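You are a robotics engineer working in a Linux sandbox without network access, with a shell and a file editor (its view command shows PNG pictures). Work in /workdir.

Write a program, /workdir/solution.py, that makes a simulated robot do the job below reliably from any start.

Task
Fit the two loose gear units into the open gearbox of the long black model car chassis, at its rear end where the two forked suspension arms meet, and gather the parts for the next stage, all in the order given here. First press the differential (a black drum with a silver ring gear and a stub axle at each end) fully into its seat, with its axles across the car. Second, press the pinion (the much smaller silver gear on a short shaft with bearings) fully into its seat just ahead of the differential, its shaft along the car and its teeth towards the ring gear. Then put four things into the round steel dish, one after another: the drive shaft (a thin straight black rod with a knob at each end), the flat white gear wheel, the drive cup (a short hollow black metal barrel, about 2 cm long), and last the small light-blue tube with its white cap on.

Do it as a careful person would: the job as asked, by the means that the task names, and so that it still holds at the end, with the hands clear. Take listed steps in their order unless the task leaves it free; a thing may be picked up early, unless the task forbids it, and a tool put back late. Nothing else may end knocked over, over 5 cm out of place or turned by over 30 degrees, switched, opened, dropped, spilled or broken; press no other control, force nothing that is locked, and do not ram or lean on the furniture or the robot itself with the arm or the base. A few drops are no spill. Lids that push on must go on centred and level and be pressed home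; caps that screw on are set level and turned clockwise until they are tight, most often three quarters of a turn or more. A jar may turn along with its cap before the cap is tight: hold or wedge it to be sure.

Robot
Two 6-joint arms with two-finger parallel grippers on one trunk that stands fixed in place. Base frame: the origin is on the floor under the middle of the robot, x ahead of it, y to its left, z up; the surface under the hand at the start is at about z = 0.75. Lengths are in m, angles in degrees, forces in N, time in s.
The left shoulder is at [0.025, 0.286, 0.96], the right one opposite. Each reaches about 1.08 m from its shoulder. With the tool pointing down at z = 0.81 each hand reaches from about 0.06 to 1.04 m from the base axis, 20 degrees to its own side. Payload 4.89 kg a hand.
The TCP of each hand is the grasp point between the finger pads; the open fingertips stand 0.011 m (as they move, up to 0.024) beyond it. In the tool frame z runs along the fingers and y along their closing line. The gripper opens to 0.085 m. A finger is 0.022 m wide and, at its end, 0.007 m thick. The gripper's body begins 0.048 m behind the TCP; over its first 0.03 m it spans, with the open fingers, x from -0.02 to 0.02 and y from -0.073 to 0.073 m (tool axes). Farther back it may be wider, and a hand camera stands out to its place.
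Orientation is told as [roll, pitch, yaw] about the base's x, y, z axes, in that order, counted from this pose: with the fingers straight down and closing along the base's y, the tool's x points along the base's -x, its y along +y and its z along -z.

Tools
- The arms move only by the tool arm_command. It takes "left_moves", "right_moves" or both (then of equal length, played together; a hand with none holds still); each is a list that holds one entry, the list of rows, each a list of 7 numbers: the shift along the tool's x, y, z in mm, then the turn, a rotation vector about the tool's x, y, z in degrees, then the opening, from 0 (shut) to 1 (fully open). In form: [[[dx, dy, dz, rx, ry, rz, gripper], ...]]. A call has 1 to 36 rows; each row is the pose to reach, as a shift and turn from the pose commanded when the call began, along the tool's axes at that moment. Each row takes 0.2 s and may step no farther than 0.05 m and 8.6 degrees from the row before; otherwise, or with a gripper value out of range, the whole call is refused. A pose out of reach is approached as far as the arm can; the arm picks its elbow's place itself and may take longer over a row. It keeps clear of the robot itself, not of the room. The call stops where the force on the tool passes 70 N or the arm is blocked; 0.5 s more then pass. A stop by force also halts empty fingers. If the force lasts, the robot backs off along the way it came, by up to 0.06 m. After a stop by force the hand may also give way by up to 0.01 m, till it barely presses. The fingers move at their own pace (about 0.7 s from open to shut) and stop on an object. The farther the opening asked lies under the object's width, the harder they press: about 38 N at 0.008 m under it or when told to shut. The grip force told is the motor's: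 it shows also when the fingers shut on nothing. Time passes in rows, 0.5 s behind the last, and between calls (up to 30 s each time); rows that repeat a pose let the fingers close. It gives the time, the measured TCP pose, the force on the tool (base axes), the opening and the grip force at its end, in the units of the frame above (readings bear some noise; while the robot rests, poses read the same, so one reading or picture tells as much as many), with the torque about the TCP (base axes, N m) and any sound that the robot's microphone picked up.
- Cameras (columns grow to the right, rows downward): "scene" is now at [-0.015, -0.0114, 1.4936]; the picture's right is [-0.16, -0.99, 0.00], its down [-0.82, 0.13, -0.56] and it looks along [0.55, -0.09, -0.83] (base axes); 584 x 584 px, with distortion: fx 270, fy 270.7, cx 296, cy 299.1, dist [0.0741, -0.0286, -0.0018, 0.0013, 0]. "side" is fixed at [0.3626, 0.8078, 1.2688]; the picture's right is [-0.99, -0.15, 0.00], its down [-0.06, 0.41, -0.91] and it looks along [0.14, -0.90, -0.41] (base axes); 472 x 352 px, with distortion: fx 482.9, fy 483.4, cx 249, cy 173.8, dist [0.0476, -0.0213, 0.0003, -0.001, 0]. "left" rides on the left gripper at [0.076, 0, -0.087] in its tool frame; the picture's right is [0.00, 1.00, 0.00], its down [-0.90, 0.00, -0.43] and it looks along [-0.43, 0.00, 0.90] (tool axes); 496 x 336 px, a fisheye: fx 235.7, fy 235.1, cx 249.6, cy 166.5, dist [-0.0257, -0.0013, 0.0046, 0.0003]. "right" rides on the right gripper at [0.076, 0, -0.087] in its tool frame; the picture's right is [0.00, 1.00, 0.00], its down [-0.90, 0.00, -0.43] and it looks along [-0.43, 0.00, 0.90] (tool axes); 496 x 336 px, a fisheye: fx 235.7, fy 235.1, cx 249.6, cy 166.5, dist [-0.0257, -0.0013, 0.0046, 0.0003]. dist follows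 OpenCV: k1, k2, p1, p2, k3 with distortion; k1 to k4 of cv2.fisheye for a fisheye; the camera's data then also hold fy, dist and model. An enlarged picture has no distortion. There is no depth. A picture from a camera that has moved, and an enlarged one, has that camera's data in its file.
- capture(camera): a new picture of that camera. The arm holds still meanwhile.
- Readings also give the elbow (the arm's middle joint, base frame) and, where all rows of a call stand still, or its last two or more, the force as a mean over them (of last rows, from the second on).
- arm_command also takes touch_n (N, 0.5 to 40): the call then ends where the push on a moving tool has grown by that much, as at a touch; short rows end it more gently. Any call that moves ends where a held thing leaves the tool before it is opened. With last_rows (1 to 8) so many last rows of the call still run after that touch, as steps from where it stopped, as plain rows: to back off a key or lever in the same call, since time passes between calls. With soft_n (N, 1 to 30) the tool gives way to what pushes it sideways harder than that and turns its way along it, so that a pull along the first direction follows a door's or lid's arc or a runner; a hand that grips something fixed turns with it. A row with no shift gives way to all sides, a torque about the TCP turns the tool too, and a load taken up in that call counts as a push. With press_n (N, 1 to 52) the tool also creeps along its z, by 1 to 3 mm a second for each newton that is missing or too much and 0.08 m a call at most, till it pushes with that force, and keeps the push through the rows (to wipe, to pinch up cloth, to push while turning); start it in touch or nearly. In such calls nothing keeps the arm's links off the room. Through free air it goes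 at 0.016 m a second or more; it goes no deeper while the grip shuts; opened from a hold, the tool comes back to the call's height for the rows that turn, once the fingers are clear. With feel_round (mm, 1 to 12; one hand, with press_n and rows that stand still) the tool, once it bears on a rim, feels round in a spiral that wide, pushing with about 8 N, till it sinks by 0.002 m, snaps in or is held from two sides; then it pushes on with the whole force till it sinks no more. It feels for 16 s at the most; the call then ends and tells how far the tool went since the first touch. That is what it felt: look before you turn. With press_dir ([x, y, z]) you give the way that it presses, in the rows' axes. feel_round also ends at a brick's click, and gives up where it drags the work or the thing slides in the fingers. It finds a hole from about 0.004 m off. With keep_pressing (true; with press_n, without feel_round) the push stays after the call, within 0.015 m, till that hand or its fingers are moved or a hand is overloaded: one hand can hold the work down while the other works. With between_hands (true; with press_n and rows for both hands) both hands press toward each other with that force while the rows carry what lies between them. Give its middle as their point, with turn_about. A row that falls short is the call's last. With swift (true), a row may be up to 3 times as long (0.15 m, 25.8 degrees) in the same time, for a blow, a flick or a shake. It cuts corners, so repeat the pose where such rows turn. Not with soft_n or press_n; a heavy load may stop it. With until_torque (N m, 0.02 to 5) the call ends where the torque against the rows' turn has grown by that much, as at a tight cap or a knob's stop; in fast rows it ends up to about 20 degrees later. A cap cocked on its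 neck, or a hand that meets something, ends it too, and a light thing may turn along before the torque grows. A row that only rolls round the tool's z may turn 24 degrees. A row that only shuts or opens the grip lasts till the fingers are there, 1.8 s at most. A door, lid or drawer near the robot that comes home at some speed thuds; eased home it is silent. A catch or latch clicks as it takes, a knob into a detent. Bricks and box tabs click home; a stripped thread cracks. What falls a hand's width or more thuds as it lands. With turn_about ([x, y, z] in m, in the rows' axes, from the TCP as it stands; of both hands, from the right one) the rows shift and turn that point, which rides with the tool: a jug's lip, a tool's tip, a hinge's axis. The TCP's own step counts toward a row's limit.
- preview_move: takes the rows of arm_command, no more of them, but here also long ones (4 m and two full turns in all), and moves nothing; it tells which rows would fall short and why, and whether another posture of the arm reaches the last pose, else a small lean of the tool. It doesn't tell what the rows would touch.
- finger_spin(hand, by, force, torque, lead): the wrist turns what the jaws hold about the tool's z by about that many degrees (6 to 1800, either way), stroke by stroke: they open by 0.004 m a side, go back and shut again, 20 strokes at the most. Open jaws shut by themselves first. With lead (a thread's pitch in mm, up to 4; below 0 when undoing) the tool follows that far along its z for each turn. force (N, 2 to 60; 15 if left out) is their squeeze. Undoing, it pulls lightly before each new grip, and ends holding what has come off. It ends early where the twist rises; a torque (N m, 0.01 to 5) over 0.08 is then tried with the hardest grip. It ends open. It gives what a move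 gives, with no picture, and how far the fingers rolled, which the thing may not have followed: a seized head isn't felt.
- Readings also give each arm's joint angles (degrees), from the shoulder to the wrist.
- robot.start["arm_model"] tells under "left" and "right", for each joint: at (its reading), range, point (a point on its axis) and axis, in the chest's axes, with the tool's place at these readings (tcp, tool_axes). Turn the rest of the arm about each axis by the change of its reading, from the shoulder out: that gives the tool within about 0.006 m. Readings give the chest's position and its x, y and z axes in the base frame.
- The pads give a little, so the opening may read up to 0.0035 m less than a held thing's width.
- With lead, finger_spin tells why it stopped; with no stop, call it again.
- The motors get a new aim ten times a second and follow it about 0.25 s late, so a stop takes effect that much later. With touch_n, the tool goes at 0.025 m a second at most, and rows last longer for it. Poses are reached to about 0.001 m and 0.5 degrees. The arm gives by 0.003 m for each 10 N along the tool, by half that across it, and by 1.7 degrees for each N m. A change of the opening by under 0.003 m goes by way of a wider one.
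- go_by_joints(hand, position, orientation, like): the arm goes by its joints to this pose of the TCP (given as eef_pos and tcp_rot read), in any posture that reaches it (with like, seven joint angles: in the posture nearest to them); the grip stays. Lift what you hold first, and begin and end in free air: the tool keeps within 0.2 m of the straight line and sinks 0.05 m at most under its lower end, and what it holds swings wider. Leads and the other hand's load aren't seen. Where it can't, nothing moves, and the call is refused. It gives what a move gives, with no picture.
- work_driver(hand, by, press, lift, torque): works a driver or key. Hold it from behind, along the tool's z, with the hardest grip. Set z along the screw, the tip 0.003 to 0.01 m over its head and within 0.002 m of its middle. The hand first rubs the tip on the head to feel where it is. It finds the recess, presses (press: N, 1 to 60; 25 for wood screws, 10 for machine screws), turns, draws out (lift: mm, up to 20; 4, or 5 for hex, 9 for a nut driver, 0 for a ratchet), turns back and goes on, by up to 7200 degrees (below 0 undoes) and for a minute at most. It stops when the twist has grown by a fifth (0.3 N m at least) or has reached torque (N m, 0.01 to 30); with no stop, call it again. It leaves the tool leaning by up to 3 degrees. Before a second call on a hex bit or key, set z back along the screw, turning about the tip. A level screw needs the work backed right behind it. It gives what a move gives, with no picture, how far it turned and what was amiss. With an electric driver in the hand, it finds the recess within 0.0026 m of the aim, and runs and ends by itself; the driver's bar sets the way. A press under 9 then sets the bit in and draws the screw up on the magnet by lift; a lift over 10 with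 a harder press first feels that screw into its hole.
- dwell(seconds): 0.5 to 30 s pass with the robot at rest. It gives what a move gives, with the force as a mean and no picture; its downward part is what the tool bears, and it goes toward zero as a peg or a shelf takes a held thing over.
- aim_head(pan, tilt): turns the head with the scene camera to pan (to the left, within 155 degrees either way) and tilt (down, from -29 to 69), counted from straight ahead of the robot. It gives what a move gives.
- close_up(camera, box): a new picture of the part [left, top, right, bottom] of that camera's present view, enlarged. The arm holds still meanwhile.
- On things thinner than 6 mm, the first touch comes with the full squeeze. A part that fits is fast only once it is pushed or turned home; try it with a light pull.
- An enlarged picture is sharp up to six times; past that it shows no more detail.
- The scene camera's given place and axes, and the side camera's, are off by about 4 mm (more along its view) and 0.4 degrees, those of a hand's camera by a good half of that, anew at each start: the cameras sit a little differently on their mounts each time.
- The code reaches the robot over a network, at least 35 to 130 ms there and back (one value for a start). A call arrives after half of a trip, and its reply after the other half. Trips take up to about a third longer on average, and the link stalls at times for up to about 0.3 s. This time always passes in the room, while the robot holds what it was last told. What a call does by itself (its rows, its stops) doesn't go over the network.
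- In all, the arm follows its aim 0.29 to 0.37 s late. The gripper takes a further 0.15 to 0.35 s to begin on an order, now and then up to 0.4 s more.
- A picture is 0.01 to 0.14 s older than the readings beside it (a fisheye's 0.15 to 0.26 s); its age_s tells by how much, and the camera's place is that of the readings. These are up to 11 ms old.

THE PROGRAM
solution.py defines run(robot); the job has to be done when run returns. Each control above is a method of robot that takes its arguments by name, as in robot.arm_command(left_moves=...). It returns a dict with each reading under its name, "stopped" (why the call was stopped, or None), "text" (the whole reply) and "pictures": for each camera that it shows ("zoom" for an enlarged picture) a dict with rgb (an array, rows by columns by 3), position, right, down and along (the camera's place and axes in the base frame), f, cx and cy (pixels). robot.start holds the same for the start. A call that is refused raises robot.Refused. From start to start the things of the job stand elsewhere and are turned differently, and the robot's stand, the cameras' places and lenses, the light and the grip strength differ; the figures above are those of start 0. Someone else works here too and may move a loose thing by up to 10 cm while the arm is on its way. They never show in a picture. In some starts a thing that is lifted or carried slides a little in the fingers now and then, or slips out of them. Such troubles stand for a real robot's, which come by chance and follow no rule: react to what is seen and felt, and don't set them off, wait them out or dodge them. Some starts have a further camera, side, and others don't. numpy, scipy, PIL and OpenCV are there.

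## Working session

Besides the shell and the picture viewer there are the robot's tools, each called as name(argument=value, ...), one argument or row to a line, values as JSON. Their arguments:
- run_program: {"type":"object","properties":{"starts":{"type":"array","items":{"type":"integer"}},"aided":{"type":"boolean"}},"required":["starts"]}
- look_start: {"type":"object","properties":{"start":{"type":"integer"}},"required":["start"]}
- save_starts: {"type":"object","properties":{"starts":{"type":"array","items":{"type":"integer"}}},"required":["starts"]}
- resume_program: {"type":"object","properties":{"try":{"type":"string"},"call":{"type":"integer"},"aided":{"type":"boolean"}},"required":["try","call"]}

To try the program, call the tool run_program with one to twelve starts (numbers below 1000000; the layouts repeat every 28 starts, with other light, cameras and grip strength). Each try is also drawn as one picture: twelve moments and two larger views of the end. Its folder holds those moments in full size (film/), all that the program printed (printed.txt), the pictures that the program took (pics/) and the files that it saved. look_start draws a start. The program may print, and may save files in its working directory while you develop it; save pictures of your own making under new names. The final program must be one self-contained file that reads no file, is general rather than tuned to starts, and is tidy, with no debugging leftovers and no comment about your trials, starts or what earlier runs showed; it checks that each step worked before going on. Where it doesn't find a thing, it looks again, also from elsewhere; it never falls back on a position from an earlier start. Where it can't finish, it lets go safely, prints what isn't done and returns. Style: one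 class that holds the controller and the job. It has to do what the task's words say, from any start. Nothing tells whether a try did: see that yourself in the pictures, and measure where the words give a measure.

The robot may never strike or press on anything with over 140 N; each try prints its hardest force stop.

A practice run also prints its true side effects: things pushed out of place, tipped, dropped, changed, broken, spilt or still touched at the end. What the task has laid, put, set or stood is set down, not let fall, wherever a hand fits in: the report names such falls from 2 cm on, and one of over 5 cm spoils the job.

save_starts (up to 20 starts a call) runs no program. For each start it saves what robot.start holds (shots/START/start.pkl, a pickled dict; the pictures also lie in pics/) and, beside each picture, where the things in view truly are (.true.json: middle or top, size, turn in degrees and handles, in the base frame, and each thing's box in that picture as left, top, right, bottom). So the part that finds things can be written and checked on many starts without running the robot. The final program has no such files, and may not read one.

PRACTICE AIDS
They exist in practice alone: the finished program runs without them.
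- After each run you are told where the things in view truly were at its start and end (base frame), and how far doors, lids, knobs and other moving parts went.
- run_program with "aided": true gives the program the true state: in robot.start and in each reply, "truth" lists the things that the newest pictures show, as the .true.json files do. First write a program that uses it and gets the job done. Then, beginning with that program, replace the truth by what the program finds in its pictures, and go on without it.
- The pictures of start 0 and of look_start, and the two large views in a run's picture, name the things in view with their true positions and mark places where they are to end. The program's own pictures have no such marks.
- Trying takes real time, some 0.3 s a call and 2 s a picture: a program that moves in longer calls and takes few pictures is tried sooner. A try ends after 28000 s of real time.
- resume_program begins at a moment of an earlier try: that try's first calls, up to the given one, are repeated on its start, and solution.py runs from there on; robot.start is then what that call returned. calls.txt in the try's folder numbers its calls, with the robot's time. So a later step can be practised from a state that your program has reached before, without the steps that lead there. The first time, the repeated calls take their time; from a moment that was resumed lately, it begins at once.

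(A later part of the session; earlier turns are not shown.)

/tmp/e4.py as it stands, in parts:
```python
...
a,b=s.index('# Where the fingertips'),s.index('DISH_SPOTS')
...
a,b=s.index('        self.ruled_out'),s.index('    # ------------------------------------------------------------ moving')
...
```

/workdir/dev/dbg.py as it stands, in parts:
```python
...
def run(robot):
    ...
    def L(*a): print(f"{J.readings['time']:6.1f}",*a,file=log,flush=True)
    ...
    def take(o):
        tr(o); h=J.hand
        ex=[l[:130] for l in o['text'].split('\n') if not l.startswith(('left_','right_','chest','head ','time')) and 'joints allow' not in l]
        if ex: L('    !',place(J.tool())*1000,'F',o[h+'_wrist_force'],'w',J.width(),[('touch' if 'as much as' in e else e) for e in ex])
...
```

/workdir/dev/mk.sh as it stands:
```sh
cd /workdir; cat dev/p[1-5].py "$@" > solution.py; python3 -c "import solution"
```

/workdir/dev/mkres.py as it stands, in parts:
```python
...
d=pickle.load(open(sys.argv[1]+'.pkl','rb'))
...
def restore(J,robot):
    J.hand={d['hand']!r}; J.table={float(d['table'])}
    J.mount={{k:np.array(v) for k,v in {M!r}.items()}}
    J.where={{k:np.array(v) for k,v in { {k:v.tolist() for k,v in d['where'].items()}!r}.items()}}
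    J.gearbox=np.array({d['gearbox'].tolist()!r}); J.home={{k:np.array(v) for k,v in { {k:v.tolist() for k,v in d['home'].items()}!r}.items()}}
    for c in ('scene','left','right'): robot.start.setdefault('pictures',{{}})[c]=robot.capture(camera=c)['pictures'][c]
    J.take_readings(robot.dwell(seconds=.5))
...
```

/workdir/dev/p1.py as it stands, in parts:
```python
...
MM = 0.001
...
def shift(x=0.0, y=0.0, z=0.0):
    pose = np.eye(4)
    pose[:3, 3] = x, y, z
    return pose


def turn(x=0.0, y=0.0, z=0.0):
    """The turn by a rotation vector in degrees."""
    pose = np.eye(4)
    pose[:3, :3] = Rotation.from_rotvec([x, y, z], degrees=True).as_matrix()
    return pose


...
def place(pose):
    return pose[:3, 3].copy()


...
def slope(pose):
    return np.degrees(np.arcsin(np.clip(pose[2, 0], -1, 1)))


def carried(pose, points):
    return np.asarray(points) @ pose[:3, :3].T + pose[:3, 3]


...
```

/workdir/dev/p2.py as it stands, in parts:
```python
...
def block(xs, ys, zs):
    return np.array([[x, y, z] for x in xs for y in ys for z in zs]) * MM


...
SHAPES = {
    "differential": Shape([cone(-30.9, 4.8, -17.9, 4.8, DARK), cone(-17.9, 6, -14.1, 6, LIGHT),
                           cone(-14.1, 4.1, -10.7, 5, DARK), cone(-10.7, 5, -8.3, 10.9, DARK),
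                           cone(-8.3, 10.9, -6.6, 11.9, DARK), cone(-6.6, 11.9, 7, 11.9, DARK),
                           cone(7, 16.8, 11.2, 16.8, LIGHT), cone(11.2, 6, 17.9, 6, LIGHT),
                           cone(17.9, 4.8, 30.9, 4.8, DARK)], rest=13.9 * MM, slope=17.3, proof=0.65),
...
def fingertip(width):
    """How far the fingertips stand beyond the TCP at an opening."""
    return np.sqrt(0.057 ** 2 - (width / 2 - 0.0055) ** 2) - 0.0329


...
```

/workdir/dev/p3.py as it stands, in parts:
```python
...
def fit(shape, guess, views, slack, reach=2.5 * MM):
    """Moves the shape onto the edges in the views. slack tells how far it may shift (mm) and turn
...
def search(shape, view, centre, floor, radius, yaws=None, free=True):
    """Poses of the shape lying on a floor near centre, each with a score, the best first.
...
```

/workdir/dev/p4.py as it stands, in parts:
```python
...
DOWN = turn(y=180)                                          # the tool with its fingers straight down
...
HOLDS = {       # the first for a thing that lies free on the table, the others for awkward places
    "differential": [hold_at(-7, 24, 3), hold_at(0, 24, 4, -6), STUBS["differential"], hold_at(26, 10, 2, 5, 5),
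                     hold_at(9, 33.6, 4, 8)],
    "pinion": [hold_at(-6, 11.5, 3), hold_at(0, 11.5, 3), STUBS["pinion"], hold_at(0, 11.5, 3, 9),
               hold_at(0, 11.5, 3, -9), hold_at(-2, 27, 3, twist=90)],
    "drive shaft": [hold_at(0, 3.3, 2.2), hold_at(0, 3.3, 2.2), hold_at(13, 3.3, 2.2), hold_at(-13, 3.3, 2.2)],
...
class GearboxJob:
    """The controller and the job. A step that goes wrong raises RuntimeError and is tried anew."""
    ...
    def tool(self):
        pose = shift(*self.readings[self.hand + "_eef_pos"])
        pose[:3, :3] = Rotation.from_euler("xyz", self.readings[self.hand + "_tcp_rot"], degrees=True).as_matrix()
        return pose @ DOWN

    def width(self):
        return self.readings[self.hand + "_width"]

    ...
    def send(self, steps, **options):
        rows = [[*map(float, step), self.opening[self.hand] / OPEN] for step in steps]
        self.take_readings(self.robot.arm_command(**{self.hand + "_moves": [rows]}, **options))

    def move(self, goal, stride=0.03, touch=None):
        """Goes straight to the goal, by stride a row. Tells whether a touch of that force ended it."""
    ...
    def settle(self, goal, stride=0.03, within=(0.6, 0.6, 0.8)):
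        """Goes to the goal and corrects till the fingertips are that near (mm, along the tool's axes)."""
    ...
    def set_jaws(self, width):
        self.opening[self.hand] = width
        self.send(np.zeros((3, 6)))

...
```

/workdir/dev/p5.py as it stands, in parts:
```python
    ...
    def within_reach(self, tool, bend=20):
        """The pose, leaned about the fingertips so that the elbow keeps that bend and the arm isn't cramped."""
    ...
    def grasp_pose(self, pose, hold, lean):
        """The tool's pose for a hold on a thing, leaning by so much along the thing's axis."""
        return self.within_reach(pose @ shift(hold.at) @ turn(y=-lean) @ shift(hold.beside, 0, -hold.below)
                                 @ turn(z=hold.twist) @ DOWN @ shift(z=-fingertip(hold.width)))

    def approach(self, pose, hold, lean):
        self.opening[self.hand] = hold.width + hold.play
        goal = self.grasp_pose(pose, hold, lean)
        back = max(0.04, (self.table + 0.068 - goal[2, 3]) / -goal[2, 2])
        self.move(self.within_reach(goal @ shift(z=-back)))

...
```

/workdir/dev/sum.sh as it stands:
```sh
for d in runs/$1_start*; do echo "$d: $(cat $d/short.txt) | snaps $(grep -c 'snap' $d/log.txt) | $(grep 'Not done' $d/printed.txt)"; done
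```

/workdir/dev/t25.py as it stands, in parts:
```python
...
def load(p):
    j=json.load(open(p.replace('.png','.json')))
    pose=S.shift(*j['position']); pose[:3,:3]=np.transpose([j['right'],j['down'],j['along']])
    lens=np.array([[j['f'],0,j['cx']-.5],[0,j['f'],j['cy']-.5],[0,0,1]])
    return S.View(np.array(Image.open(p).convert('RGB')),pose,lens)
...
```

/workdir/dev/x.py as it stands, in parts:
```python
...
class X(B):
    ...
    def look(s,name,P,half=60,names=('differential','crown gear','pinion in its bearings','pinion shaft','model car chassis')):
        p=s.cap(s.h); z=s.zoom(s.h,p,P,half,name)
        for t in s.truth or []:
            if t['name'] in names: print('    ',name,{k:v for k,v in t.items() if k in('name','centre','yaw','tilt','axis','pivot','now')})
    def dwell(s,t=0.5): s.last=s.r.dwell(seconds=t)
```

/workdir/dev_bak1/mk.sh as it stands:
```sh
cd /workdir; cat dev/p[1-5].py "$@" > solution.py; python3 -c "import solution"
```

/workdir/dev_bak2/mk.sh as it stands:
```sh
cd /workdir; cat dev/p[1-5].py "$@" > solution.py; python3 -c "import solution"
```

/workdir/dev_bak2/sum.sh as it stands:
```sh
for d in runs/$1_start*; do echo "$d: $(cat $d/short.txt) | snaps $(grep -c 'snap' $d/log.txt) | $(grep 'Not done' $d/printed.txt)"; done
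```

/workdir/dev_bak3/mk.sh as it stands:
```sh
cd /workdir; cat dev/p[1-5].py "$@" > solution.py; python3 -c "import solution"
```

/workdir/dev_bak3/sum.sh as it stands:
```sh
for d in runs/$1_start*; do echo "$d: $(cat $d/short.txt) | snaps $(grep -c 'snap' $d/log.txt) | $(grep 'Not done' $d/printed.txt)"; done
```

```bash
cd /workdir && cp final_064.py solution.py; sh dev/sum.sh 064; cat runs/064_start428/printed.txt; grep -n -E '!' runs/064_start428/log.txt | cut -c1-260
```

```text
runs/064_start424:  | snaps 2 | 
runs/064_start425:  | snaps 2 | 
runs/064_start426:  | snaps 2 | 
runs/064_start427:  | snaps 2 | 
runs/064_start428:  | snaps 2 | 
runs/064_start429:  | snaps 2 | 
runs/064_start430:  | snaps 2 | 
runs/064_start431:  | snaps 2 | 
runs/064_start432:  | snaps 2 | 
runs/064_start433:  | snaps 2 | 
runs/064_start444:  | snaps 2 | 
runs/064_start447:  | snaps 2 | 
44:  97.2     ! [835.  -84.8 806.1] F [-0.1, -0.3, -0.3] w 0.024 ['touch']
49: 110.6     ! [832.6 -84.7 817.7] F [0.5, -0.3, 1.1] w 0.0001 ['heard: snap', 'touch']
81: 169.0     ! [ 842.1 -116.5  805.9] F [-0.9, -0.6, 1.0] w 0.0115 ['touch']
86: 183.3     ! [ 842.3 -116.8  811.5] F [0.2, 0.0, 1.9] w 0.0002 ['heard: snap', 'touch']
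116: 234.3     ! [450.9 -19.1 778.6] F [0.1, -0.1, 0.7] w 0.0033 ['touch']
139: 266.4     ! [ 263.4 -241.4  775.1] F [-0.7, 0.5, 0.5] w 0.0259 ['stops so far: 1, the hardest at 70 N', 'stopped in row 3 (right hand): the force on the tool passed its limit at 70 N (the readings are from after the stop); the commande']
141: 268.5     ! [ 262.6 -241.8  807.5] F [0.9, 0.4, 0.7] w 0.0259 ['stops so far: 1, the hardest at 70 N']
142: 272.9     ! [449.7  14.8 808.5] F [0.4, -1.2, 1.7] w 0.0259 ['stops so far: 1, the hardest at 70 N']
143: 274.0     ! [449.6  14.8 808.4] F [0.1, 0.5, -0.2] w 0.0259 ['stops so far: 1, the hardest at 70 N']
146: 275.8     ! [450.5  13.9 803.5] F [0.6, -0.1, 0.4] w 0.0259 ['stops so far: 1, the hardest at 70 N']
149: 280.1     ! [449.3  13.5 779.6] F [1.1, 0.0, 1.6] w 0.0259 ['stops so far: 1, the hardest at 70 N', 'touch']
150: 282.0     ! [449.3  13.5 779.6] F [-0.3, -0.4, -0.2] w 0.03 ['stops so far: 1, the hardest at 70 N']
152: 284.4     ! [449.5  17.  809.7] F [0.5, -0.7, 0.9] w 0.03 ['stops so far: 1, the hardest at 70 N']
154: 286.1     ! [449.1  20.8 840.2] F [0.0, 0.7, -0.5] w 0.03 ['stops so far: 1, the hardest at 70 N']
155: 290.7     ! [449.2 -10.5 860.6] F [0.4, -0.4, -0.2] w 0.0852 ['stops so far: 1, the hardest at 70 N']
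156: 291.8     ! [449.2 -10.5 860.5] F [0.8, 1.0, 0.6] w 0.0852 ['stops so far: 1, the hardest at 70 N']
161: 293.6     ! [450.4 -10.8 860.4] F [0.6, -0.9, 0.3] w 0.0852 ['stops so far: 1, the hardest at 70 N']
162: 294.7     ! [450.4 -10.8 860.4] F [0.7, -0.1, -0.6] w 0.0852 ['stops so far: 1, the hardest at 70 N']
171: 302.8     ! [ 420.  -560.5  996.8] F [0.2, 0.9, -0.5] w 0.0852 ['stops so far: 1, the hardest at 70 N']
172: 308.4     ! [750.   31.2 860.6] F [0.1, -0.1, -0.3] w 0.0852 ['stops so far: 1, the hardest at 70 N']
173: 309.4     ! [750.   31.6 860.7] F [0.1, 0.0, -0.1] w 0.0852 ['stops so far: 1, the hardest at 70 N']
178: 312.6     ! [754.4  31.1 818. ] F [0.2, 0.1, -0.4] w 0.0207 ['stops so far: 1, the hardest at 70 N']
179: 313.7     ! [754.4  31.1 818.1] F [-0.1, 0.2, 0.0] w 0.0207 ['stops so far: 1, the hardest at 70 N']
183: 316.6     ! [753.5  31.9 790.1] F [1.2, -0.2, -0.5] w 0.0207 ['stops so far: 1, the hardest at 70 N']
184: 317.9     ! [753.   31.7 789.6] F [0.4, 0.2, 0.6] w 0.0207 ['stops so far: 1, the hardest at 70 N']
186: 321.1     ! [753.3  31.8 776.1] F [-0.1, 1.0, 0.4] w 0.0207 ['stops so far: 1, the hardest at 70 N']
187: 322.4     ! [753.4  31.9 776.1] F [-0.1, 0.4, -0.6] w 0.0207 ['stops so far: 1, the hardest at 70 N']
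189: 324.2     ! [753.3  31.9 776.1] F [-0.3, -0.5, 0.0] w 0.0124 ['stops so far: 1, the hardest at 70 N']
191: 326.3     ! [753.6  31.8 808.7] F [1.0, 0.2, 0.4] w 0.0124 ['stops so far: 1, the hardest at 70 N']
192: 330.7     ! [450.1 -33.2 809.6] F [0.3, 0.7, 0.3] w 0.0124 ['stops so far: 1, the hardest at 70 N']
193: 331.7     ! [450.2 -33.2 809.6] F [-0.7, 0.4, 0.1] w 0.0124 ['stops so far: 1, the hardest at 70 N']
196: 333.5     ! [449.8 -33.3 803.2] F [-0.2, -0.2, -0.4] w 0.0124 ['stops so far: 1, the hardest at 70 N']
199: 338.0     ! [449.7 -33.5 779.8] F [0.4, -0.2, 0.3] w 0.0124 ['stops so far: 1, the hardest at 70 N', 'touch']
200: 339.5     ! [449.6 -33.5 779.8] F [0.0, 0.5, 0.3] w 0.016 ['stops so far: 1, the hardest at 70 N']
202: 341.7     ! [449.9 -33.3 809.9] F [0.3, -0.3, -1.0] w 0.016 ['stops so far: 1, the hardest at 70 N']
204: 343.4     ! [450.  -33.8 840.4] F [-0.1, 0.1, 0.0] w 0.016 ['stops so far: 1, the hardest at 70 N']
205: 347.8     ! [450.3 -11.2 860. ] F [-0.6, -0.4, 0.1] w 0.0848 ['stops so far: 1, the hardest at 70 N']
206: 348.8     ! [450.2 -11.3 859.9] F [0.4, -0.8, -1.1] w 0.0848 ['stops so far: 1, the hardest at 70 N']
211: 350.7     ! [450.3 -10.  859.9] F [0.0, -0.6, 0.2] w 0.0848 ['stops so far: 1, the hardest at 70 N']
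212: 351.8     ! [450.3 -10.  859.8] F [-0.3, -0.3, 0.1] w 0.0848 ['stops so far: 1, the hardest at 70 N']
220: 364.9     ! [675.1 139.3 861.4] F [-1.1, 1.2, 0.8] w 0.0848 ['stops so far: 1, the hardest at 70 N']
221: 366.0     ! [675.1 139.2 861.5] F [0.2, -0.2, -0.6] w 0.0848 ['stops so far: 1, the hardest at 70 N']
226: 372.4     ! [677.5 141.2 818.5] F [1.1, -0.2, 0.5] w 0.0262 ['stops so far: 1, the hardest at 70 N']
227: 373.5     ! [677.6 141.2 818.5] F [0.4, -0.6, 0.1] w 0.0262 ['stops so far: 1, the hardest at 70 N']
231: 376.2     ! [677.  141.5 792.4] F [-0.6, 0.0, 0.5] w 0.0262 ['stops so far: 1, the hardest at 70 N']
232: 377.6     ! [675.7 141.4 791.3] F [0.8, -0.3, -0.3] w 0.0262 ['stops so far: 1, the hardest at 70 N']
234: 380.5     ! [675.8 143.3 778.6] F [0.6, -0.7, 0.0] w 0.0262 ['stops so far: 1, the hardest at 70 N']
235: 381.9     ! [675.9 142.5 777.3] F [0.7, -0.3, -0.1] w 0.0262 ['stops so far: 1, the hardest at 70 N']
236: 383.2     ! [674.7 142.7 778.7] F [-0.6, -0.6, 0.0] w 0.0262 ['stops so far: 1, the hardest at 70 N']
237: 384.6     ! [675.5 142.6 777.9] F [-0.3, 0.8, -0.3] w 0.0262 ['stops so far: 1, the hardest at 70 N']
239: 386.5     ! [675.5 142.6 778. ] F [-0.7, 0.0, 0.5] w 0.0167 ['stops so far: 1, the hardest at 70 N']
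241: 388.6     ! [675.6 142.6 811.1] F [0.0, -0.6, -0.2] w 0.0167 ['stops so far: 1, the hardest at 70 N']
242: 394.6     ! [456.9  -7.2 810.1] F [-1.1, 0.5, -0.6] w 0.0165 ['stops so far: 1, the hardest at 70 N']
243: 395.7     ! [457.   -7.2 810.2] F [-0.1, 0.0, -0.8] w 0.0165 ['stops so far: 1, the hardest at 70 N']
246: 397.6     ! [455.9  -6.9 806.2] F [0.5, 0.4, -0.4] w 0.0165 ['stops so far: 1, the hardest at 70 N']
249: 401.4     ! [456.3  -6.6 786.5] F [-0.8, -0.2, 1.3] w 0.0165 ['stops so far: 1, the hardest at 70 N', 'touch']
250: 402.9     ! [456.2  -6.5 786.6] F [0.2, 0.2, -0.3] w 0.0211 ['stops so far: 1, the hardest at 70 N']
252: 405.2     ! [454.1  -6.5 816.1] F [-0.3, 0.7, -0.3] w 0.0211 ['stops so far: 1, the hardest at 70 N']
254: 406.8     ! [452.5  -5.5 840.3] F [0.4, 0.6, 0.3] w 0.0211 ['stops so far: 1, the hardest at 70 N']
255: 408.8     ! [451.7  -9.9 860.7] F [0.1, -0.4, 0.1] w 0.0853 ['stops so far: 1, the hardest at 70 N']
256: 409.9     ! [451.7  -9.9 860.7] F [0.3, -0.2, -0.4] w 0.0853 ['stops so far: 1, the hardest at 70 N']
260: 414.5     ! [ 421.   558.  1002.1] F [-0.7, -0.2, -0.5] w 0.0853 ['stops so far: 1, the hardest at 70 N']
```

```bash
cd /workdir && sed -n 126,141p runs/064_start428/log.txt | cut -c1-200; grep -n -B3 -A1 -E '^[0-9]+ 266\.' runs/064_start428/calls.txt; echo; for d in 029_start36 033_start64; do grep -A8 'pick white' runs/$d/log.txt 2>/dev/null | cut -c1-160; done; sed -i "s/'chest','head ','time'))/'chest','head ','time','stops so far'))/" dev/dbg.py
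```

```text
 245.0 spot white gear right
 245.0     search [ 257.3 -242.1  755.3] h0.0 p0.0 [0.92, 0.37]
 245.0     search [ 257.4 -241.9  755.3] h0.0 p0.0 [0.92, 0.33]
 245.0     search [ 896.6 -638.5  755.3] h0.0 p0.0 [0.6, 0.59]
 252.1   look v23 examine
 252.1     search [ 261.  -242.   755.2] h0.0 p0.0 [1.0, 1.0]
 252.1 trace white gear 0.012 right
 252.1 pick white gear right
 255.7   look v24 pick
 255.7     fit [ 260.9 -242.1  755. ] h12.0 p0.0 d [-0.1 -0.1 -0.2] 1.00
 255.7 grasp white gear 0.0 right
 259.9     settle [ 265.1 -241.   788.2] h-167.8 p6.0 w 0.0343 miss [-0.3  0.2  0. ]
 264.4     settle [ 263.2 -241.7  774.2] h-168.2 p6.1 w 0.035 miss [ 0.2 -0.1  0.1]
 266.4     ! [ 263.4 -241.4  775.1] F [-0.7, 0.5, 0.5] w 0.0259 ['stops so far: 1, the hardest at 70 N', 'stopped in row 3 (right hand): the force on the tool passed its limit at 70 N (the readings ar
 266.4     set_jaws [ 263.4 -241.4  775.1] h-168.2 p6.1 w 0.0259
 268.5     ! [ 262.6 -241.8  807.5] F [0.9, 0.4, 0.7] w 0.0259 ['stops so far: 1, the hardest at 70 N']
137-137 259.9 s arm_command
138-138 263.1 s arm_command
139-139 264.4 s arm_command
140:140 266.4 s arm_command
141-141 268.5 s arm_command

 242.5 pick white gear right
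 245.6   look v24 pick
 245.6     fit [ 261.  -242.3  754.8] h12.0 p0.0 d [ 0.2 -0.3 -0.1] 1.00
 245.6 grasp white gear 0.0 right
 249.8     settle [ 264.8 -241.5  788.2] h-168.3 p6.4 w 0.0345 miss [ 0.1  0.  -0.2]
 254.3     settle [ 263.4 -242.6  774.5] h-167.7 p5.8 w 0.0345 miss [ 0.2 -0.8 -0.4]
 256.1     set_jaws [ 263.5 -242.6  775. ] h-167.7 p5.8 w 0.026
 263.7   look v25 gather believed [451.8  12.5 788.1] h90.1 p-0.2
 263.7     search [451.3 -10.8 771.2] h0.0 p0.0 [0.92, 0.92]
```

```bash
cd /workdir && python - <<'E'
import glob
old=''' leaning by so much along the thing's axis."""
        return self.within_reach(pose @ shift(hold.at) @ turn(y=-lean) @ shift(hold.beside, 0, -hold.below)
                                 @ turn(z=hold.twist) @ DOWN @ shift(z=-fingertip(hold.width)))
'''
new=''' leaning by so much along the thing's axis. It gives way,
        first sideways and then upwards, to keep the corners of the shut fingertips off the table."""
        def lack(tool):
            side = hold.width / 2 / MM + 7
            corners = block((-11, 11), (-side, side), (fingertip(hold.width) / MM,))
            return max(self.table + 0.8 * MM - carried(tool, corners)[:, 2].min(), 0.0)

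        goal = self.within_reach(pose @ shift(hold.at) @ turn(y=-lean) @ shift(hold.beside, 0, -hold.below)
                                 @ turn(z=hold.twist) @ DOWN @ shift(z=-fingertip(hold.width)))
        goal = goal @ shift(np.clip(50 * goal[2, 0] * lack(goal), -6 * MM, 6 * MM))
        return shift(z=lack(goal)) @ goal
'''
for p in glob.glob('dev/p[1-5].py'):
    s=open(p).read()
    if old in s: open(p,'w').write(s.replace(old,new)); print(p)
E
sh dev/mk.sh; cat > dev/t26.py <<'E'
import glob,re,sys,collections,numpy as np
D=collections.defaultdict(list)
for run in sys.argv[1:]:
  for f in sorted(glob.glob(f'runs/{run}_*/log.txt')):
    name=None
    for l in open(f):
        w=l.split()
        if len(w)<2: continue
        if w[1]=='grasp': name=' '.join(w[2:-2])
        if w[1] in('settle','set_jaws') and name:
            z=float(re.search(r'\[([^\]]*)\]',l).group(1).split()[2]); p=float(re.search(r' p(-?[\d.]+)',l).group(1))
            if w[1]=='settle': z0=z
            else: D[name].append((round(z-z0,1),z0,p,f[14:-8])); name=None
for k,v in D.items(): print(k,len(v),'z %.1f..%.1f'%(min(a[1] for a in v),max(a[1] for a in v)),sorted(v)[-5:])
E
python dev/t26.py 029 064; cat dev/mkres.py; cat dev/h_mix.py
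```

```text
dev/p5.py
differential 27 z 779.4..803.1 [(0.1, 781.4, -17.7, '44'), (0.1, 781.7, -17.7, '430'), (0.2, 781.0, -20.7, '54'), (0.2, 781.3, -19.5, '101'), (0.2, 781.6, -17.3, '433')]
pinion 31 z 775.9..804.1 [(0.0, 803.4, 0.1, '54'), (0.0, 804.1, -0.2, '27'), (0.1, 776.4, -0.0, '44'), (0.1, 776.9, -0.1, '54'), (0.1, 803.8, -0.0, '27')]
drive shaft 24 z 774.2..775.4 [(0.0, 774.7, 0.1, '27'), (0.0, 774.8, -0.1, '433'), (0.0, 775.0, 0.1, '45'), (0.0, 775.2, -0.2, '429'), (0.2, 775.2, -0.1, '447')]
white gear 24 z 773.5..774.5 [(0.5, 774.5, 5.8, '36'), (0.7, 773.6, -0.3, '444'), (0.8, 773.8, 3.7, '43'), (0.9, 774.2, 6.1, '428'), (1.1, 774.2, -0.2, '431')]
drive cup 24 z 774.9..776.2 [(0.2, 775.5, -0.4, '41'), (0.4, 776.1, 0.3, '429'), (0.5, 775.8, -0.0, '54'), (0.7, 775.7, -0.2, '447'), (0.8, 775.4, 0.2, '44')]
tube 24 z 776.9..778.1 [(0.0, 778.1, -4.6, '100'), (0.0, 778.1, -4.5, '429'), (0.1, 777.1, -4.0, '425'), (0.1, 777.9, -4.0, '428'), (1.0, 777.3, -4.3, '78')]
# prints a snippet that restores the job's memory from a v-file
import sys,pickle,numpy as np
d=pickle.load(open(sys.argv[1]+'.pkl','rb'))
import glob,os
M={}
for f in sorted(glob.glob(os.path.dirname(sys.argv[1])+'/v*.pkl')):
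    e=pickle.load(open(f,'rb'))
    if e['mount'] is not None: M[e['hand']]=e['mount'].tolist()
    M.update({k:v.tolist() for k,v in e.get('mounts',{}).items()})
print(f'''
def restore(J,robot):
    J.hand={d['hand']!r}; J.table={float(d['table'])}
    J.mount={{k:np.array(v) for k,v in {M!r}.items()}}
    J.where={{k:np.array(v) for k,v in { {k:v.tolist() for k,v in d['where'].items()}!r}.items()}}
    J.gearbox=np.array({d['gearbox'].tolist()!r}); J.home={{k:np.array(v) for k,v in { {k:v.tolist() for k,v in d['home'].items()}!r}.items()}}
    for c in ('scene','left','right'): robot.start.setdefault('pictures',{{}})[c]=robot.capture(camera=c)['pictures'][c]
    J.take_readings(robot.dwell(seconds=.5))
''')

TRIES=25
def hook(J,L,S):
    import builtins
    globals()['print']=lambda *a,**k: builtins.print(*a,**k) if 'file' in k or 'Trying' not in str(a[0]) else None
    rng=np.random.default_rng(int(J.readings['left_eef_pos'][0]*1e4)+SEED); left=dict(DROPS); moves=dict(MOVES)
    TN={'differential':'differential','pinion':'pinion in its bearings','drive shaft':'drive shaft','white gear':'spur gear','drive cup':'drive cup','tube':'thread lock tube','dish':'steel parts dish'}
    pk=J.pick
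    def pick(name,*a):
        if moves.get(name):
            moves[name]-=1; t=rng.uniform(0,6.3); r=rng.uniform(.02,.1); L('MOVE',name,round(r*1000))
            J.where[name]=shift(r*np.cos(t),r*np.sin(t))@J.where[name]
        try: o=pk(name,*a); S['bad']=0
        except RuntimeError:
            S['bad']=S.get('bad',0)+1
            if S['bad']>3: raise LookupError('gave up')
            raise
        if not o or not left.get(name): return o
        left[name]-=1
        if name in SEATS: goal=shift(z=.025)@J.gearbox@SEATS[name]@inverse(J.grip)
        else:
            spot=shift(*place(J.where['dish']))@DISH_SPOTS[name]
            if abs(wrap(heading(spot)-posture(J.hand,spot@DOWN).bearing))>90: spot=spot@turn(z=180)
            goal=shift(z=.029)@J.within_reach(J.laying_pose(spot,J.table+DISH_FLOOR))
        f=np.clip(rng.uniform(*SPAN),0,1); a0,a1=attitude(J.hand,J.tool()),attitude(J.hand,goal); on=a0+(a1-a0)*f; on[2]=a1[2]
        if name in SEATS: J.move(shift(z=on[2]-a0[2])@J.tool())
        J.move(shift(*on[:3])@turn(*on[3:6])@turn(z=on[6])@DOWN,.02)
        L('DROP',name,round(f,2)); J.set_jaws(J.width()+.01); J.move(J.within_reach(J.tool()@shift(z=-.025)),.01); J.set_jaws(0)
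        raise RuntimeError('injected drop')
    J.pick=pick
    fd=J.find
    def find(name):
        n=S['n']; o=fd(name); t=S['truth'].get(TN[name])
        if S['n']-n>1 or t and length(place(o)-t['centre'])>.005: L('FOUND',name,'looks',S['n']-n,place(o)*1000,round(heading(o)),round(slope(o)),'truth',*([t['centre'],t['yaw'],t['tilt']] if t else []))
        return o
    J.find=find
```

```bash
cd /workdir && for d in 064_start431 064_start444 064_start425; do grep -A5 'grasp white' runs/$d/log.txt | cut -c1-140|head -5; done; grep -A4 'grasp drive cup' runs/029_start44/log.txt | cut -c1-140|head -4; python - <<'E'
import pickle,glob,re
for d in sorted(glob.glob('runs/064_*')):
    e=pickle.load(open(sorted(glob.glob(d+'/v*.pkl'))[-1],'rb'))
    t=open(d+'/log.txt').read(); t=t[t.index('grasp white'):]
    z=[l for l in t.split('\n') if 'settle' in l or 'set_jaws' in l][1:3]
    print(d[-3:],'table %.1f gear %.1f'%(e['table']*1e3,e['home']['white gear'][2,3]*1e3),[re.search(r'\[([^\]]*)\]',l).group(1).split()[2] for l in z],z[1].split()[-1])
E
```

```text
 268.6 grasp white gear 0.0 right
 273.0     settle [ 403.1 -292.5  788.5] h178.9 p0.1 w 0.0352 miss [ 0.3 -0.2 -0.3]
 277.6     settle [ 404.  -292.5  774.2] h178.9 p-0.2 w 0.0352 miss [-0.6 -0.2 -0. ]
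 279.6     set_jaws [ 404.  -292.4  775.3] h179.4 p-0.2 w 0.0249
 287.4   look v25 gather believed [506.5 -12.3 786.1] h89.6 p0.0
 254.2 grasp white gear 0.0 right
 258.3     settle [ 382.3 -224.2  788.1] h-170.3 p0.2 w 0.0339 miss [-0.6 -0.3 -0.1]
 262.7     settle [ 381.3 -223.8  773.6] h-170.3 p-0.3 w 0.0339 miss [0.3 0.3 0.4]
 264.6     set_jaws [ 381.3 -223.9  774.3] h-170.3 p-0.3 w 0.0262
 271.6   look v25 gather believed [451.1  -5.8 788.2] h89.9 p0.4
 279.2 grasp white gear 0.0 right
 283.6     settle [ 341.3 -242.2  788. ] h-171.1 p-0.0 w 0.0349 miss [-0.6 -0.2 -0.1]
 289.4     settle [ 340.5 -242.3  774.1] h-170.6 p0.1 w 0.0349 miss [ 0.2 -0.2 -0.2]
 291.3     set_jaws [ 340.8 -242.1  774.3] h-170.6 p0.1 w 0.0261
 299.0   look v25 gather believed [438.9  66.2 790.7] h89.9 p0.3
 320.3 grasp drive cup 0.0 left
 325.7     settle [803.9  81.1 789.5] h137.1 p0.2 w 0.0211 miss [-0.4 -0.2  0.1]
 331.4     settle [803.2  81.3 775.4] h136.6 p0.2 w 0.0211 miss [ 0.3 -0.5  0.2]
 333.1     set_jaws [803.5  81.2 776.2] h136.6 p0.2 w 0.0123
424 table 749.7 gear 754.4 ['773.5', '773.9'] 0.026
425 table 749.8 gear 754.5 ['774.1', '774.3'] 0.0261
426 table 749.7 gear 754.4 ['774.1', '774.2'] 0.0261
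427 table 750.0 gear 754.6 ['773.7', '773.8'] 0.0259
428 table 750.3 gear 755.0 ['774.2', '775.1'] 0.0259
429 table 750.2 gear 754.9 ['774.1', '774.1'] 0.0243
430 table 750.1 gear 754.9 ['774.4', '774.4'] 0.0258
431 table 750.1 gear 754.7 ['774.2', '775.3'] 0.0249
432 table 749.9 gear 754.6 ['774.3', '774.4'] 0.0254
433 table 749.9 gear 754.6 ['773.6', '773.8'] 0.0256
444 table 749.7 gear 754.5 ['773.6', '774.3'] 0.0262
447 table 750.4 gear 755.1 ['774.4', '774.5'] 0.0258
```

```bash
cd /workdir && python -c "
import json
for t in json.load(open('shots/8/pics/000_scene.true.json')):
    if 'spur' in t['name']: print(t)
"; python dev/mkres.py runs/064_start428/v24 > dev/x.py; cat > dev/e_close.py <<'E'

def run(robot):
    J=GearboxJob(robot); restore(J,robot); name='white gear'; hold=HOLDS[name][0]
    J.opening[J.hand]=J.width()
    new=J.grasp_pose
    def old(pose,hold,lean):
        return J.within_reach(pose @ shift(hold.at) @ turn(y=-lean) @ shift(hold.beside, 0, -hold.below) @ turn(z=hold.twist) @ DOWN @ shift(z=-fingertip(hold.width)))
    pose=J.where[name]@turn(z=12)
    for tag,gp,lean in [('old',old,0)]*5+[('new',new,0)]*5+[('new',new,-14)]*2+[('new',new,-22)]*2:
        J.grasp_pose=gp
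        J.approach(pose,hold,lean)
        pose,seen=fit(SHAPES[name],pose,[J.look(place(pose),.024)],(5,5,.3,0,0,0)); pose[2,3]=0.755
        goal=gp(pose,hold,lean)
        J.move(goal@shift(z=-.01),.004); t=J.move(goal,.0015,touch=3); J.settle(goal,within=(.7,.7,.5)); z0=J.tool()[2,3]
        J.opening[J.hand]=0
        J.send([[0,0,.02*k,0,0,0] for k in range(1,8)],touch_n=10); st=J.readings['stopped']
        J.set_jaws(0); z1=J.tool()[2,3]; F=robot.dwell(seconds=2)[J.hand+'_wrist_force']
        J.move(shift(z=.01)@J.tool(),.004); w=J.width()
        J.move(shift(z=-.0105)@J.tool(),.002,touch=2)
        print(tag,lean,'slope %.1f goal %.1f z %.1f -> %.1f'%(slope(goal),goal[2,3]*1e3,z0*1e3,z1*1e3),t,F,w,str(st)[:90])
        J.set_jaws(.0345)
E
sh dev/mk.sh dev/x.py dev/e_close.py; grep -E '^13[0-9] ' runs/064_start428/calls.txt
```

```text
130 251.0 s arm_command
131 252.1 s dwell
132 252.2 s close_up
133 254.6 s arm_command
134 255.7 s dwell
135 255.8 s close_up
136 258.6 s arm_command
137 259.9 s arm_command
138 263.1 s arm_command
139 264.4 s arm_commandTraceback (most recent call last):
  File "<string>", line 4, in <module>
    if 'spur' in t['name']: print(t)
                 ~^^^^^^^^
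TypeError: string indices must be integers, not 'str'
```

resume_program(
  try="064_start428",
  call=134,
)

```text
start 428: the program ran to its end; ended at 571 s after 180 calls; force stops 0; side effects: none; picture: runs/065_start428/film.png
truly, at the start (base frame, m): model car chassis middle [0.843, -0.271, 0.766], turned -179.0 degrees; drive shaft middle [0.419, -0.193, 0.753], turned 128.0 degrees; steel parts dish middle [0.451, -0.01, 0.76], turned -23.0 degrees; spur gear middle [0.261, -0.242, 0.752], turned -12.0 degrees; drive cup middle [0.754, 0.032, 0.756], turned 47.0 degrees; thread lock tube middle [0.679, 0.138, 0.756], turned 39.0 degrees; crown gear middle [0.567, -0.15, 0.765], turned to -0.0 degrees (shut 0.0, open 360.0); small screwdriver middle [0.585, 0.214, 0.758], turned 7.0 degrees; white cap middle [0.66, 0.161, 0.758], turned 39.0 degrees; steel washer middle [0.438, 0.015, 0.755], turned -23.0 degrees; gearbox cover middle [0.688, -0.282, 0.761], turned 176.0 degrees; pinion shaft middle [0.55, -0.049, 0.756], turned to -0.0 degrees (shut 0.0, open 360.0); 3 mm silver hex key middle [0.562, 0.259, 0.751], turned -10.0 degrees; 2 mm black hex key middle [0.65, -0.025, 0.751], turned -102.0 degrees; steel washer middle [0.426, -0.003, 0.755], turned 17.0 degrees; art brush middle [0.615, 0.33, 0.755], turned 2.0 degrees
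truly, at the end (base frame, m): model car chassis middle [0.843, -0.271, 0.766], turned -179.0 degrees; drive shaft middle [0.45, -0.019, 0.757], turned 180.0 degrees; steel parts dish middle [0.451, -0.01, 0.76], turned -23.0 degrees; spur gear middle [0.26, -0.288, 0.752], turned 39.0 degrees; drive cup middle [0.754, 0.032, 0.756], turned 47.0 degrees; thread lock tube middle [0.679, 0.138, 0.756], turned 39.0 degrees; instruction sheet middle [0.335, 0.6, 0.75], its own corners [[0.223, 0.663, 0.75], [0.238, 0.515, 0.75], [0.447, 0.537, 0.75], [0.432, 0.684, 0.75]], 100% lying open; parts scale tare button middle [0.529, 0.445, 0.769], slid to -0.0 (shut 0.0, open 0.002); steel washer middle [0.426, -0.003, 0.755], turned 17.0 degrees; steel washer middle [0.438, 0.015, 0.755], turned -23.0 degrees; parts scale middle [0.615, 0.5, 0.759], turned -90.0 degrees; art brush middle [0.6, 0.358, 0.755], turned -1.0 degrees; art brush middle [0.615, 0.33, 0.755], turned 2.0 degrees; hub carrier middle [0.518, -0.564, 0.766], turned -70.0 degrees; 3 mm silver hex key middle [0.562, 0.259, 0.751], turned -10.0 degrees; gearbox cover middle [0.688, -0.282, 0.761], turned 176.0 degrees
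truly, parts that move: crown gear turns from 0 (shut) to 360 (open) degrees: -0 at the start, -0.1 to 3 on the way, 2.9 at the end; pinion shaft turns from 0 (shut) to 360 (open) degrees: -0 at the start, -0 to -0 on the way, 0 at the end; parts scale tare button slides from 0 (shut) to 2 (open) mm: -0 at the start, -0 to -0 on the way, -0 at the end; shock absorber rod slides from 0 (shut) to 11 (open) mm: -0 at the start, -0 to -0 on the way, -0 at the end; tester switch slides from 0 (shut) to 10 (open) mm: 0 at the start, 0 to 0 on the way, 0 at the end; tester knob turns from 0 (shut) to 135 (open) degrees: 45 at the start, 45 to 45 on the way, 45 at the end; right suspension arm turns from 0 (shut) to 22 (open) degrees: -0 at the start, -0 to -0 on the way, -0 at the end; left suspension arm turns from 0 (shut) to 22 (open) degrees: -0 at the start, -0 to -0 on the way, -0 at the end
old 0 slope 6.0 goal 774.3 z 774.4 -> 774.9 False [-1.2, -0.1, 3.6] 0.0257 None
old 0 slope 6.0 goal 774.3 z 774.4 -> 775.0 False [-0.4, -0.4, 0.4] 0.0257 stopped in row 7 (right hand): the force on the tool changed by as much as was asked; the 
old 0 slope 6.0 goal 774.3 z 774.4 -> 774.8 True [0.6, -0.6, -0.1] 0.026 stopped in row 2 (right hand): the force on the tool changed by as much as was asked; the 
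old 0 slope 6.0 goal 774.3 z 774.2 -> 774.8 False [0.0, -0.7, 2.3] 0.0258 None
old 0 slope 6.0 goal 774.3 z 774.4 -> 774.8 False [-0.1, 0.0, -0.5] 0.0259 None
new 0 slope 6.0 goal 775.8 z 776.1 -> 776.1 False [0.4, -0.7, -0.1] 0.0262 None
new 0 slope 6.0 goal 775.8 z 776.1 -> 776.2 False [-0.8, -0.5, 2.8] 0.026 None
new 0 slope 6.0 goal 775.8 z 776.2 -> 776.2 False [-0.3, -0.7, 0.4] 0.026 None
new 0 slope 6.0 goal 775.8 z 775.9 -> 776.0 False [-0.2, 0.4, 0.1] 0.0258 None
new 0 slope 6.0 goal 775.8 z 775.7 -> 775.7 False [-0.3, 0.7, 0.7] 0.026 None
new -14 slope 14.0 goal 776.7 z 777.0 -> 777.0 False [0.1, -0.1, -0.2] 0.0258 None
new -14 slope 14.0 goal 776.7 z 777.1 -> 777.2 False [-0.7, -0.4, 3.6] 0.026 None
new -22 slope 22.0 goal 777.2 z 776.9 -> 777.0 False [0.1, -0.2, 0.6] 0.026 None
new -22 slope 22.0 goal 777.2 z 777.4 -> 778.1 False [-0.5, 0.1, 0.2] 0.0 stopped in row 1 (right hand): the force on the tool changed by as much as was asked; the
```

```bash
cd /workdir && cp final_064.py solution.py; grep -o '{[^{}]*spur gear[^{}]*}' shots/8/pics/000_scene.true.json | head -2 || true; python - <<'E'
import json
j=json.load(open('/workdir/shots/8/pics/000_scene.true.json'))
for k,v in j.items():
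    if isinstance(v,list):
        for t in v:
            if isinstance(t,dict) and 'spur' in t.get('name',''): print(t)
E
```

```text
{"name": "spur gear", "centre": [0.261, -0.242, 0.752], "size": [0.024, 0.024, 0.005], "yaw": -12.0, "tilt": 0, "foot_top_z": [0.75, 0.755], "box": [368, 333, 376, 341]}
{'name': 'spur gear', 'centre': [0.261, -0.242, 0.752], 'size': [0.024, 0.024, 0.005], 'yaw': -12.0, 'tilt': 0, 'foot_top_z': [0.75, 0.755], 'box': [368, 333, 376, 341]}
```

```bash
cd /workdir && sed -i 's/lack(goal), -6 \* MM, 6 \* MM))/lack(goal), -7 * MM, 7 * MM))/' dev/p5.py && sh dev/mk.sh && cp solution.py final_066.py && cat > dev/h_look.py <<'E'

def hook(J,L,S):
    rng=np.random.default_rng(int(J.readings['left_eef_pos'][0]*1e4)); done=set(); fails=[4]
    sp=J.spot
    def spot(name):
        o=sp(name)
        if name not in done and o:
            done.add(name); t=rng.uniform(0,6.3); r=rng.uniform(.05,.1); L('MOVE',name,round(r*1000))
            o[0]=shift(r*np.cos(t),r*np.sin(t))@o[0]
        return o
    J.spot=spot
    sg=J.sight_gearbox
    def sight(g):
        o=sg(g); fails[0]-=1
        return None if fails[0]>=0 else o
    J.sight_gearbox=sight
E
sh dev/mk.sh dev/dbg.py dev/h_look.py
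```

```text
(no output)
```

run_program(
  starts=[428,435],
)

```text
start 428: the program ran to its end; ended at 492 s after 276 calls; force stops 0; side effects: none; picture: runs/066_start428/film.png
truly, at the start (base frame, m): model car chassis middle [0.843, -0.271, 0.766], turned -179.0 degrees; drive shaft middle [0.419, -0.193, 0.753], turned 128.0 degrees; steel parts dish middle [0.451, -0.01, 0.76], turned -23.0 degrees; spur gear middle [0.261, -0.242, 0.752], turned -12.0 degrees; drive cup middle [0.754, 0.032, 0.756], turned 47.0 degrees; thread lock tube middle [0.679, 0.138, 0.756], turned 39.0 degrees; crown gear middle [0.567, -0.15, 0.765], turned to -0.0 degrees (shut 0.0, open 360.0); small screwdriver middle [0.585, 0.214, 0.758], turned 7.0 degrees; white cap middle [0.66, 0.161, 0.758], turned 39.0 degrees; steel washer middle [0.438, 0.015, 0.755], turned -23.0 degrees; gearbox cover middle [0.688, -0.282, 0.761], turned 176.0 degrees; pinion shaft middle [0.55, -0.049, 0.756], turned to -0.0 degrees (shut 0.0, open 360.0); 3 mm silver hex key middle [0.562, 0.259, 0.751], turned -10.0 degrees; 2 mm black hex key middle [0.65, -0.025, 0.751], turned -102.0 degrees; steel washer middle [0.426, -0.003, 0.755], turned 17.0 degrees; art brush middle [0.615, 0.33, 0.755], turned 2.0 degrees
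truly, at the end (base frame, m): model car chassis middle [0.843, -0.271, 0.766], turned -179.0 degrees; drive shaft middle [0.45, -0.018, 0.757], turned 180.0 degrees; steel parts dish middle [0.451, -0.01, 0.76], turned -23.0 degrees; spur gear middle [0.451, 0.015, 0.757], turned 64.0 degrees; drive cup middle [0.45, -0.037, 0.76], turned 0.0 degrees; thread lock tube middle [0.451, -0.006, 0.76], turned -94.0 degrees; hub carrier middle [0.518, -0.564, 0.766], turned -70.0 degrees; instruction sheet middle [0.335, 0.6, 0.75], its own corners [[0.223, 0.663, 0.75], [0.238, 0.515, 0.75], [0.447, 0.537, 0.75], [0.432, 0.684, 0.75]], 100% lying open; hub carrier middle [0.517, -0.612, 0.766], turned -120.0 degrees; parts scale tare button middle [0.529, 0.445, 0.769], slid to -0.0 (shut 0.0, open 0.002); model shock absorber middle [0.516, -0.665, 0.757], turned -90.0 degrees; tester switch middle [0.59, -0.64, 0.78], slid to 0.0 (shut 0.0, open 0.01); shock absorber rod middle [0.542, -0.665, 0.757], slid to -0.0 (shut 0.0, open 0.011); model shock absorber middle [0.516, -0.7, 0.757], turned -90.0 degrees; shock absorber rod middle [0.542, -0.7, 0.757], slid to -0.0 (shut 0.0, open 0.011); tester knob middle [0.62, -0.645, 0.782], turned to 45.0 degrees (shut 0.0, open 135.0)
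truly, parts that move: crown gear turns from 0 (shut) to 360 (open) degrees: -0 at the start, -0 to 3.1 on the way, 3.1 at the end; pinion shaft turns from 0 (shut) to 360 (open) degrees: -0 at the start, -0 to 0.1 on the way, 0.1 at the end; parts scale tare button slides from 0 (shut) to 2 (open) mm: -0 at the start, -0 to -0 on the way, -0 at the end; shock absorber rod slides from 0 (shut) to 11 (open) mm: -0 at the start, -0 to -0 on the way, -0 at the end; tester switch slides from 0 (shut) to 10 (open) mm: 0 at the start, 0 to 0 on the way, 0 at the end; tester knob turns from 0 (shut) to 135 (open) degrees: 45 at the start, 45 to 45 on the way, 45 at the end; right suspension arm turns from 0 (shut) to 22 (open) degrees: -0 at the start, -0 to -0 on the way, -0 at the end; left suspension arm turns from 0 (shut) to 22 (open) degrees: -0 at the start, -0 to -0 on the way, -0 at the end

start 435: the program ran to its end; ended at 520 s after 282 calls; force stops 0; side effects: none; picture: runs/066_start435/film.png
truly, at the start (base frame, m): model car chassis middle [0.843, -0.221, 0.766], turned -179.0 degrees; drive shaft middle [0.404, -0.205, 0.753], turned -171.0 degrees; steel parts dish middle [0.417, -0.04, 0.76], turned -68.0 degrees; spur gear middle [0.293, -0.27, 0.752], turned -162.0 degrees; drive cup middle [0.754, 0.082, 0.756], turned 47.0 degrees; thread lock tube middle [0.679, 0.188, 0.756], turned 39.0 degrees; white cap middle [0.66, 0.211, 0.758], turned 39.0 degrees; small screwdriver middle [0.585, 0.264, 0.758], turned 7.0 degrees; gearbox cover middle [0.688, -0.232, 0.761], turned 176.0 degrees; cocktail stick middle [0.723, 0.192, 0.751], turned -18.0 degrees; 3 mm silver hex key middle [0.562, 0.309, 0.751], turned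 -10.0 degrees; model rear wing middle [0.69, -0.45, 0.781], turned -6.0 degrees; art brush middle [0.615, 0.38, 0.755], turned 2.0 degrees; cocktail stick middle [0.8, 0.23, 0.751], turned -50.0 degrees; art brush middle [0.6, 0.408, 0.755], turned -1.0 degrees; grease pot lid middle [0.75, 0.42, 0.779], turned -80.0 degrees
truly, at the end (base frame, m): model car chassis middle [0.843, -0.221, 0.766], turned -179.0 degrees; drive shaft middle [0.417, -0.05, 0.757], turned 180.0 degrees; steel parts dish middle [0.417, -0.04, 0.76], turned -68.0 degrees; spur gear middle [0.418, -0.016, 0.758], turned -77.0 degrees; drive cup middle [0.417, -0.067, 0.76], turned 0.0 degrees; thread lock tube middle [0.415, -0.038, 0.76], turned -98.0 degrees; wheel nut middle [0.515, -0.56, 0.78], turned -120.0 degrees; hub carrier middle [0.517, -0.562, 0.766], turned -120.0 degrees; parts scale tare button middle [0.529, 0.495, 0.769], slid to -0.0 (shut 0.0, open 0.002); hub carrier middle [0.518, -0.514, 0.766], turned -70.0 degrees; model shock absorber middle [0.516, -0.615, 0.757], turned -90.0 degrees; shock absorber rod middle [0.542, -0.615, 0.757], slid to -0.0 (shut 0.0, open 0.011); model shock absorber middle [0.516, -0.65, 0.757], turned -90.0 degrees; instruction sheet middle [0.335, 0.65, 0.75], its own corners [[0.223, 0.713, 0.75], [0.238, 0.565, 0.75], [0.447, 0.587, 0.75], [0.432, 0.734, 0.75]], 100% lying open; tester switch middle [0.59, -0.59, 0.78], slid to 0.0 (shut 0.0, open 0.01); shock absorber rod middle [0.542, -0.65, 0.757], slid to -0.0 (shut 0.0, open 0.011)
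truly, parts that move: parts scale tare button slides from 0 (shut) to 2 (open) mm: -0 at the start, -0 to -0 on the way, -0 at the end; crown gear turns from 0 (shut) to 360 (open) degrees: -0 at the start, -0.8 to 0.6 on the way, 0.6 at the end; shock absorber rod slides from 0 (shut) to 11 (open) mm: -0 at the start, -0 to -0 on the way, -0 at the end; tester switch slides from 0 (shut) to 10 (open) mm: 0 at the start, 0 to 0 on the way, 0 at the end; right suspension arm turns from 0 (shut) to 22 (open) degrees: -0 at the start, -0 to -0 on the way, -0 at the end; left suspension arm turns from 0 (shut) to 22 (open) degrees: -0 at the start, -0 to -0 on the way, -0 at the end; pinion shaft turns from 0 (shut) to 360 (open) degrees: -0 at the start, -0 to -0 on the way, -0 at the end; grub screw turns from 0 (shut) to 400 (open) degrees: -0 at the start, -0 to -0 on the way, 0 at the end
```

```bash
cd /workdir && cp final_066.py solution.py; sh dev/sum.sh 066; for d in runs/066_*; do sed -n '1,/find differential/p' $d/log.txt | grep -E 'search.* 7(49|50)\.' | cut -c1-90; grep -E 'MOVE|look v.* (glance|examine)| pick | spot ' $d/log.txt | awk '{printf "%s ", ($2=="look")?$4:($2=="MOVE"?"\n MOVE "$3" "$NF:$2)}'; echo; done
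```

```text
runs/066_start428:  | snaps 2 | 
runs/066_start435:  | snaps 2 | 
  16.1     search [838.5 -86.7 750. ] h0.9 p0.0 [0.74, 0.33]
  38.2     search [838.5 -84.6 750. ] h0.8 p0.0 [0.72, 0.34]
  60.5     search [840.  -87.8 750. ] h0.9 p0.0 [0.5, 0.21]
spot 
 MOVE differential 78 examine glance examine pick spot 
 MOVE pinion 80 examine glance examine pick spot 
 MOVE dish 64 examine glance examine spot 
 MOVE drive 72 examine glance examine pick examine examine spot 
 MOVE white 78 examine glance examine pick examine examine spot 
 MOVE drive 94 examine glance examine pick examine examine spot 
 MOVE tube 81 examine glance examine pick examine 
  17.1     search [837.5 -29.  750. ] h0.7 p0.0 [0.67, 0.33]
  40.5     search [841.1 -28.3 750. ] h0.7 p0.0 [0.71, 0.34]
  64.2     search [834.1 -30.4 750. ] h0.9 p0.0 [0.54, 0.3]
spot 
 MOVE differential 71 examine glance examine pick spot 
 MOVE pinion 78 examine glance examine pick spot 
 MOVE dish 56 examine glance examine spot 
 MOVE drive 85 examine glance examine pick examine examine spot 
 MOVE white 71 examine glance examine pick examine examine spot 
 MOVE drive 82 examine glance examine pick examine examine spot 
 MOVE tube 87 examine glance examine pick examine 
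```

```bash
cd /workdir && sh dev/mk.sh && cmp solution.py final_066.py && awk 'length>120' solution.py && mkdir -p dev_bak5 && cp dev/p[1-5].py dev_bak5/ && md5sum solution.py
```

```text
6dd7111e75baef7eb5872de2f2c285b2  solution.py
```

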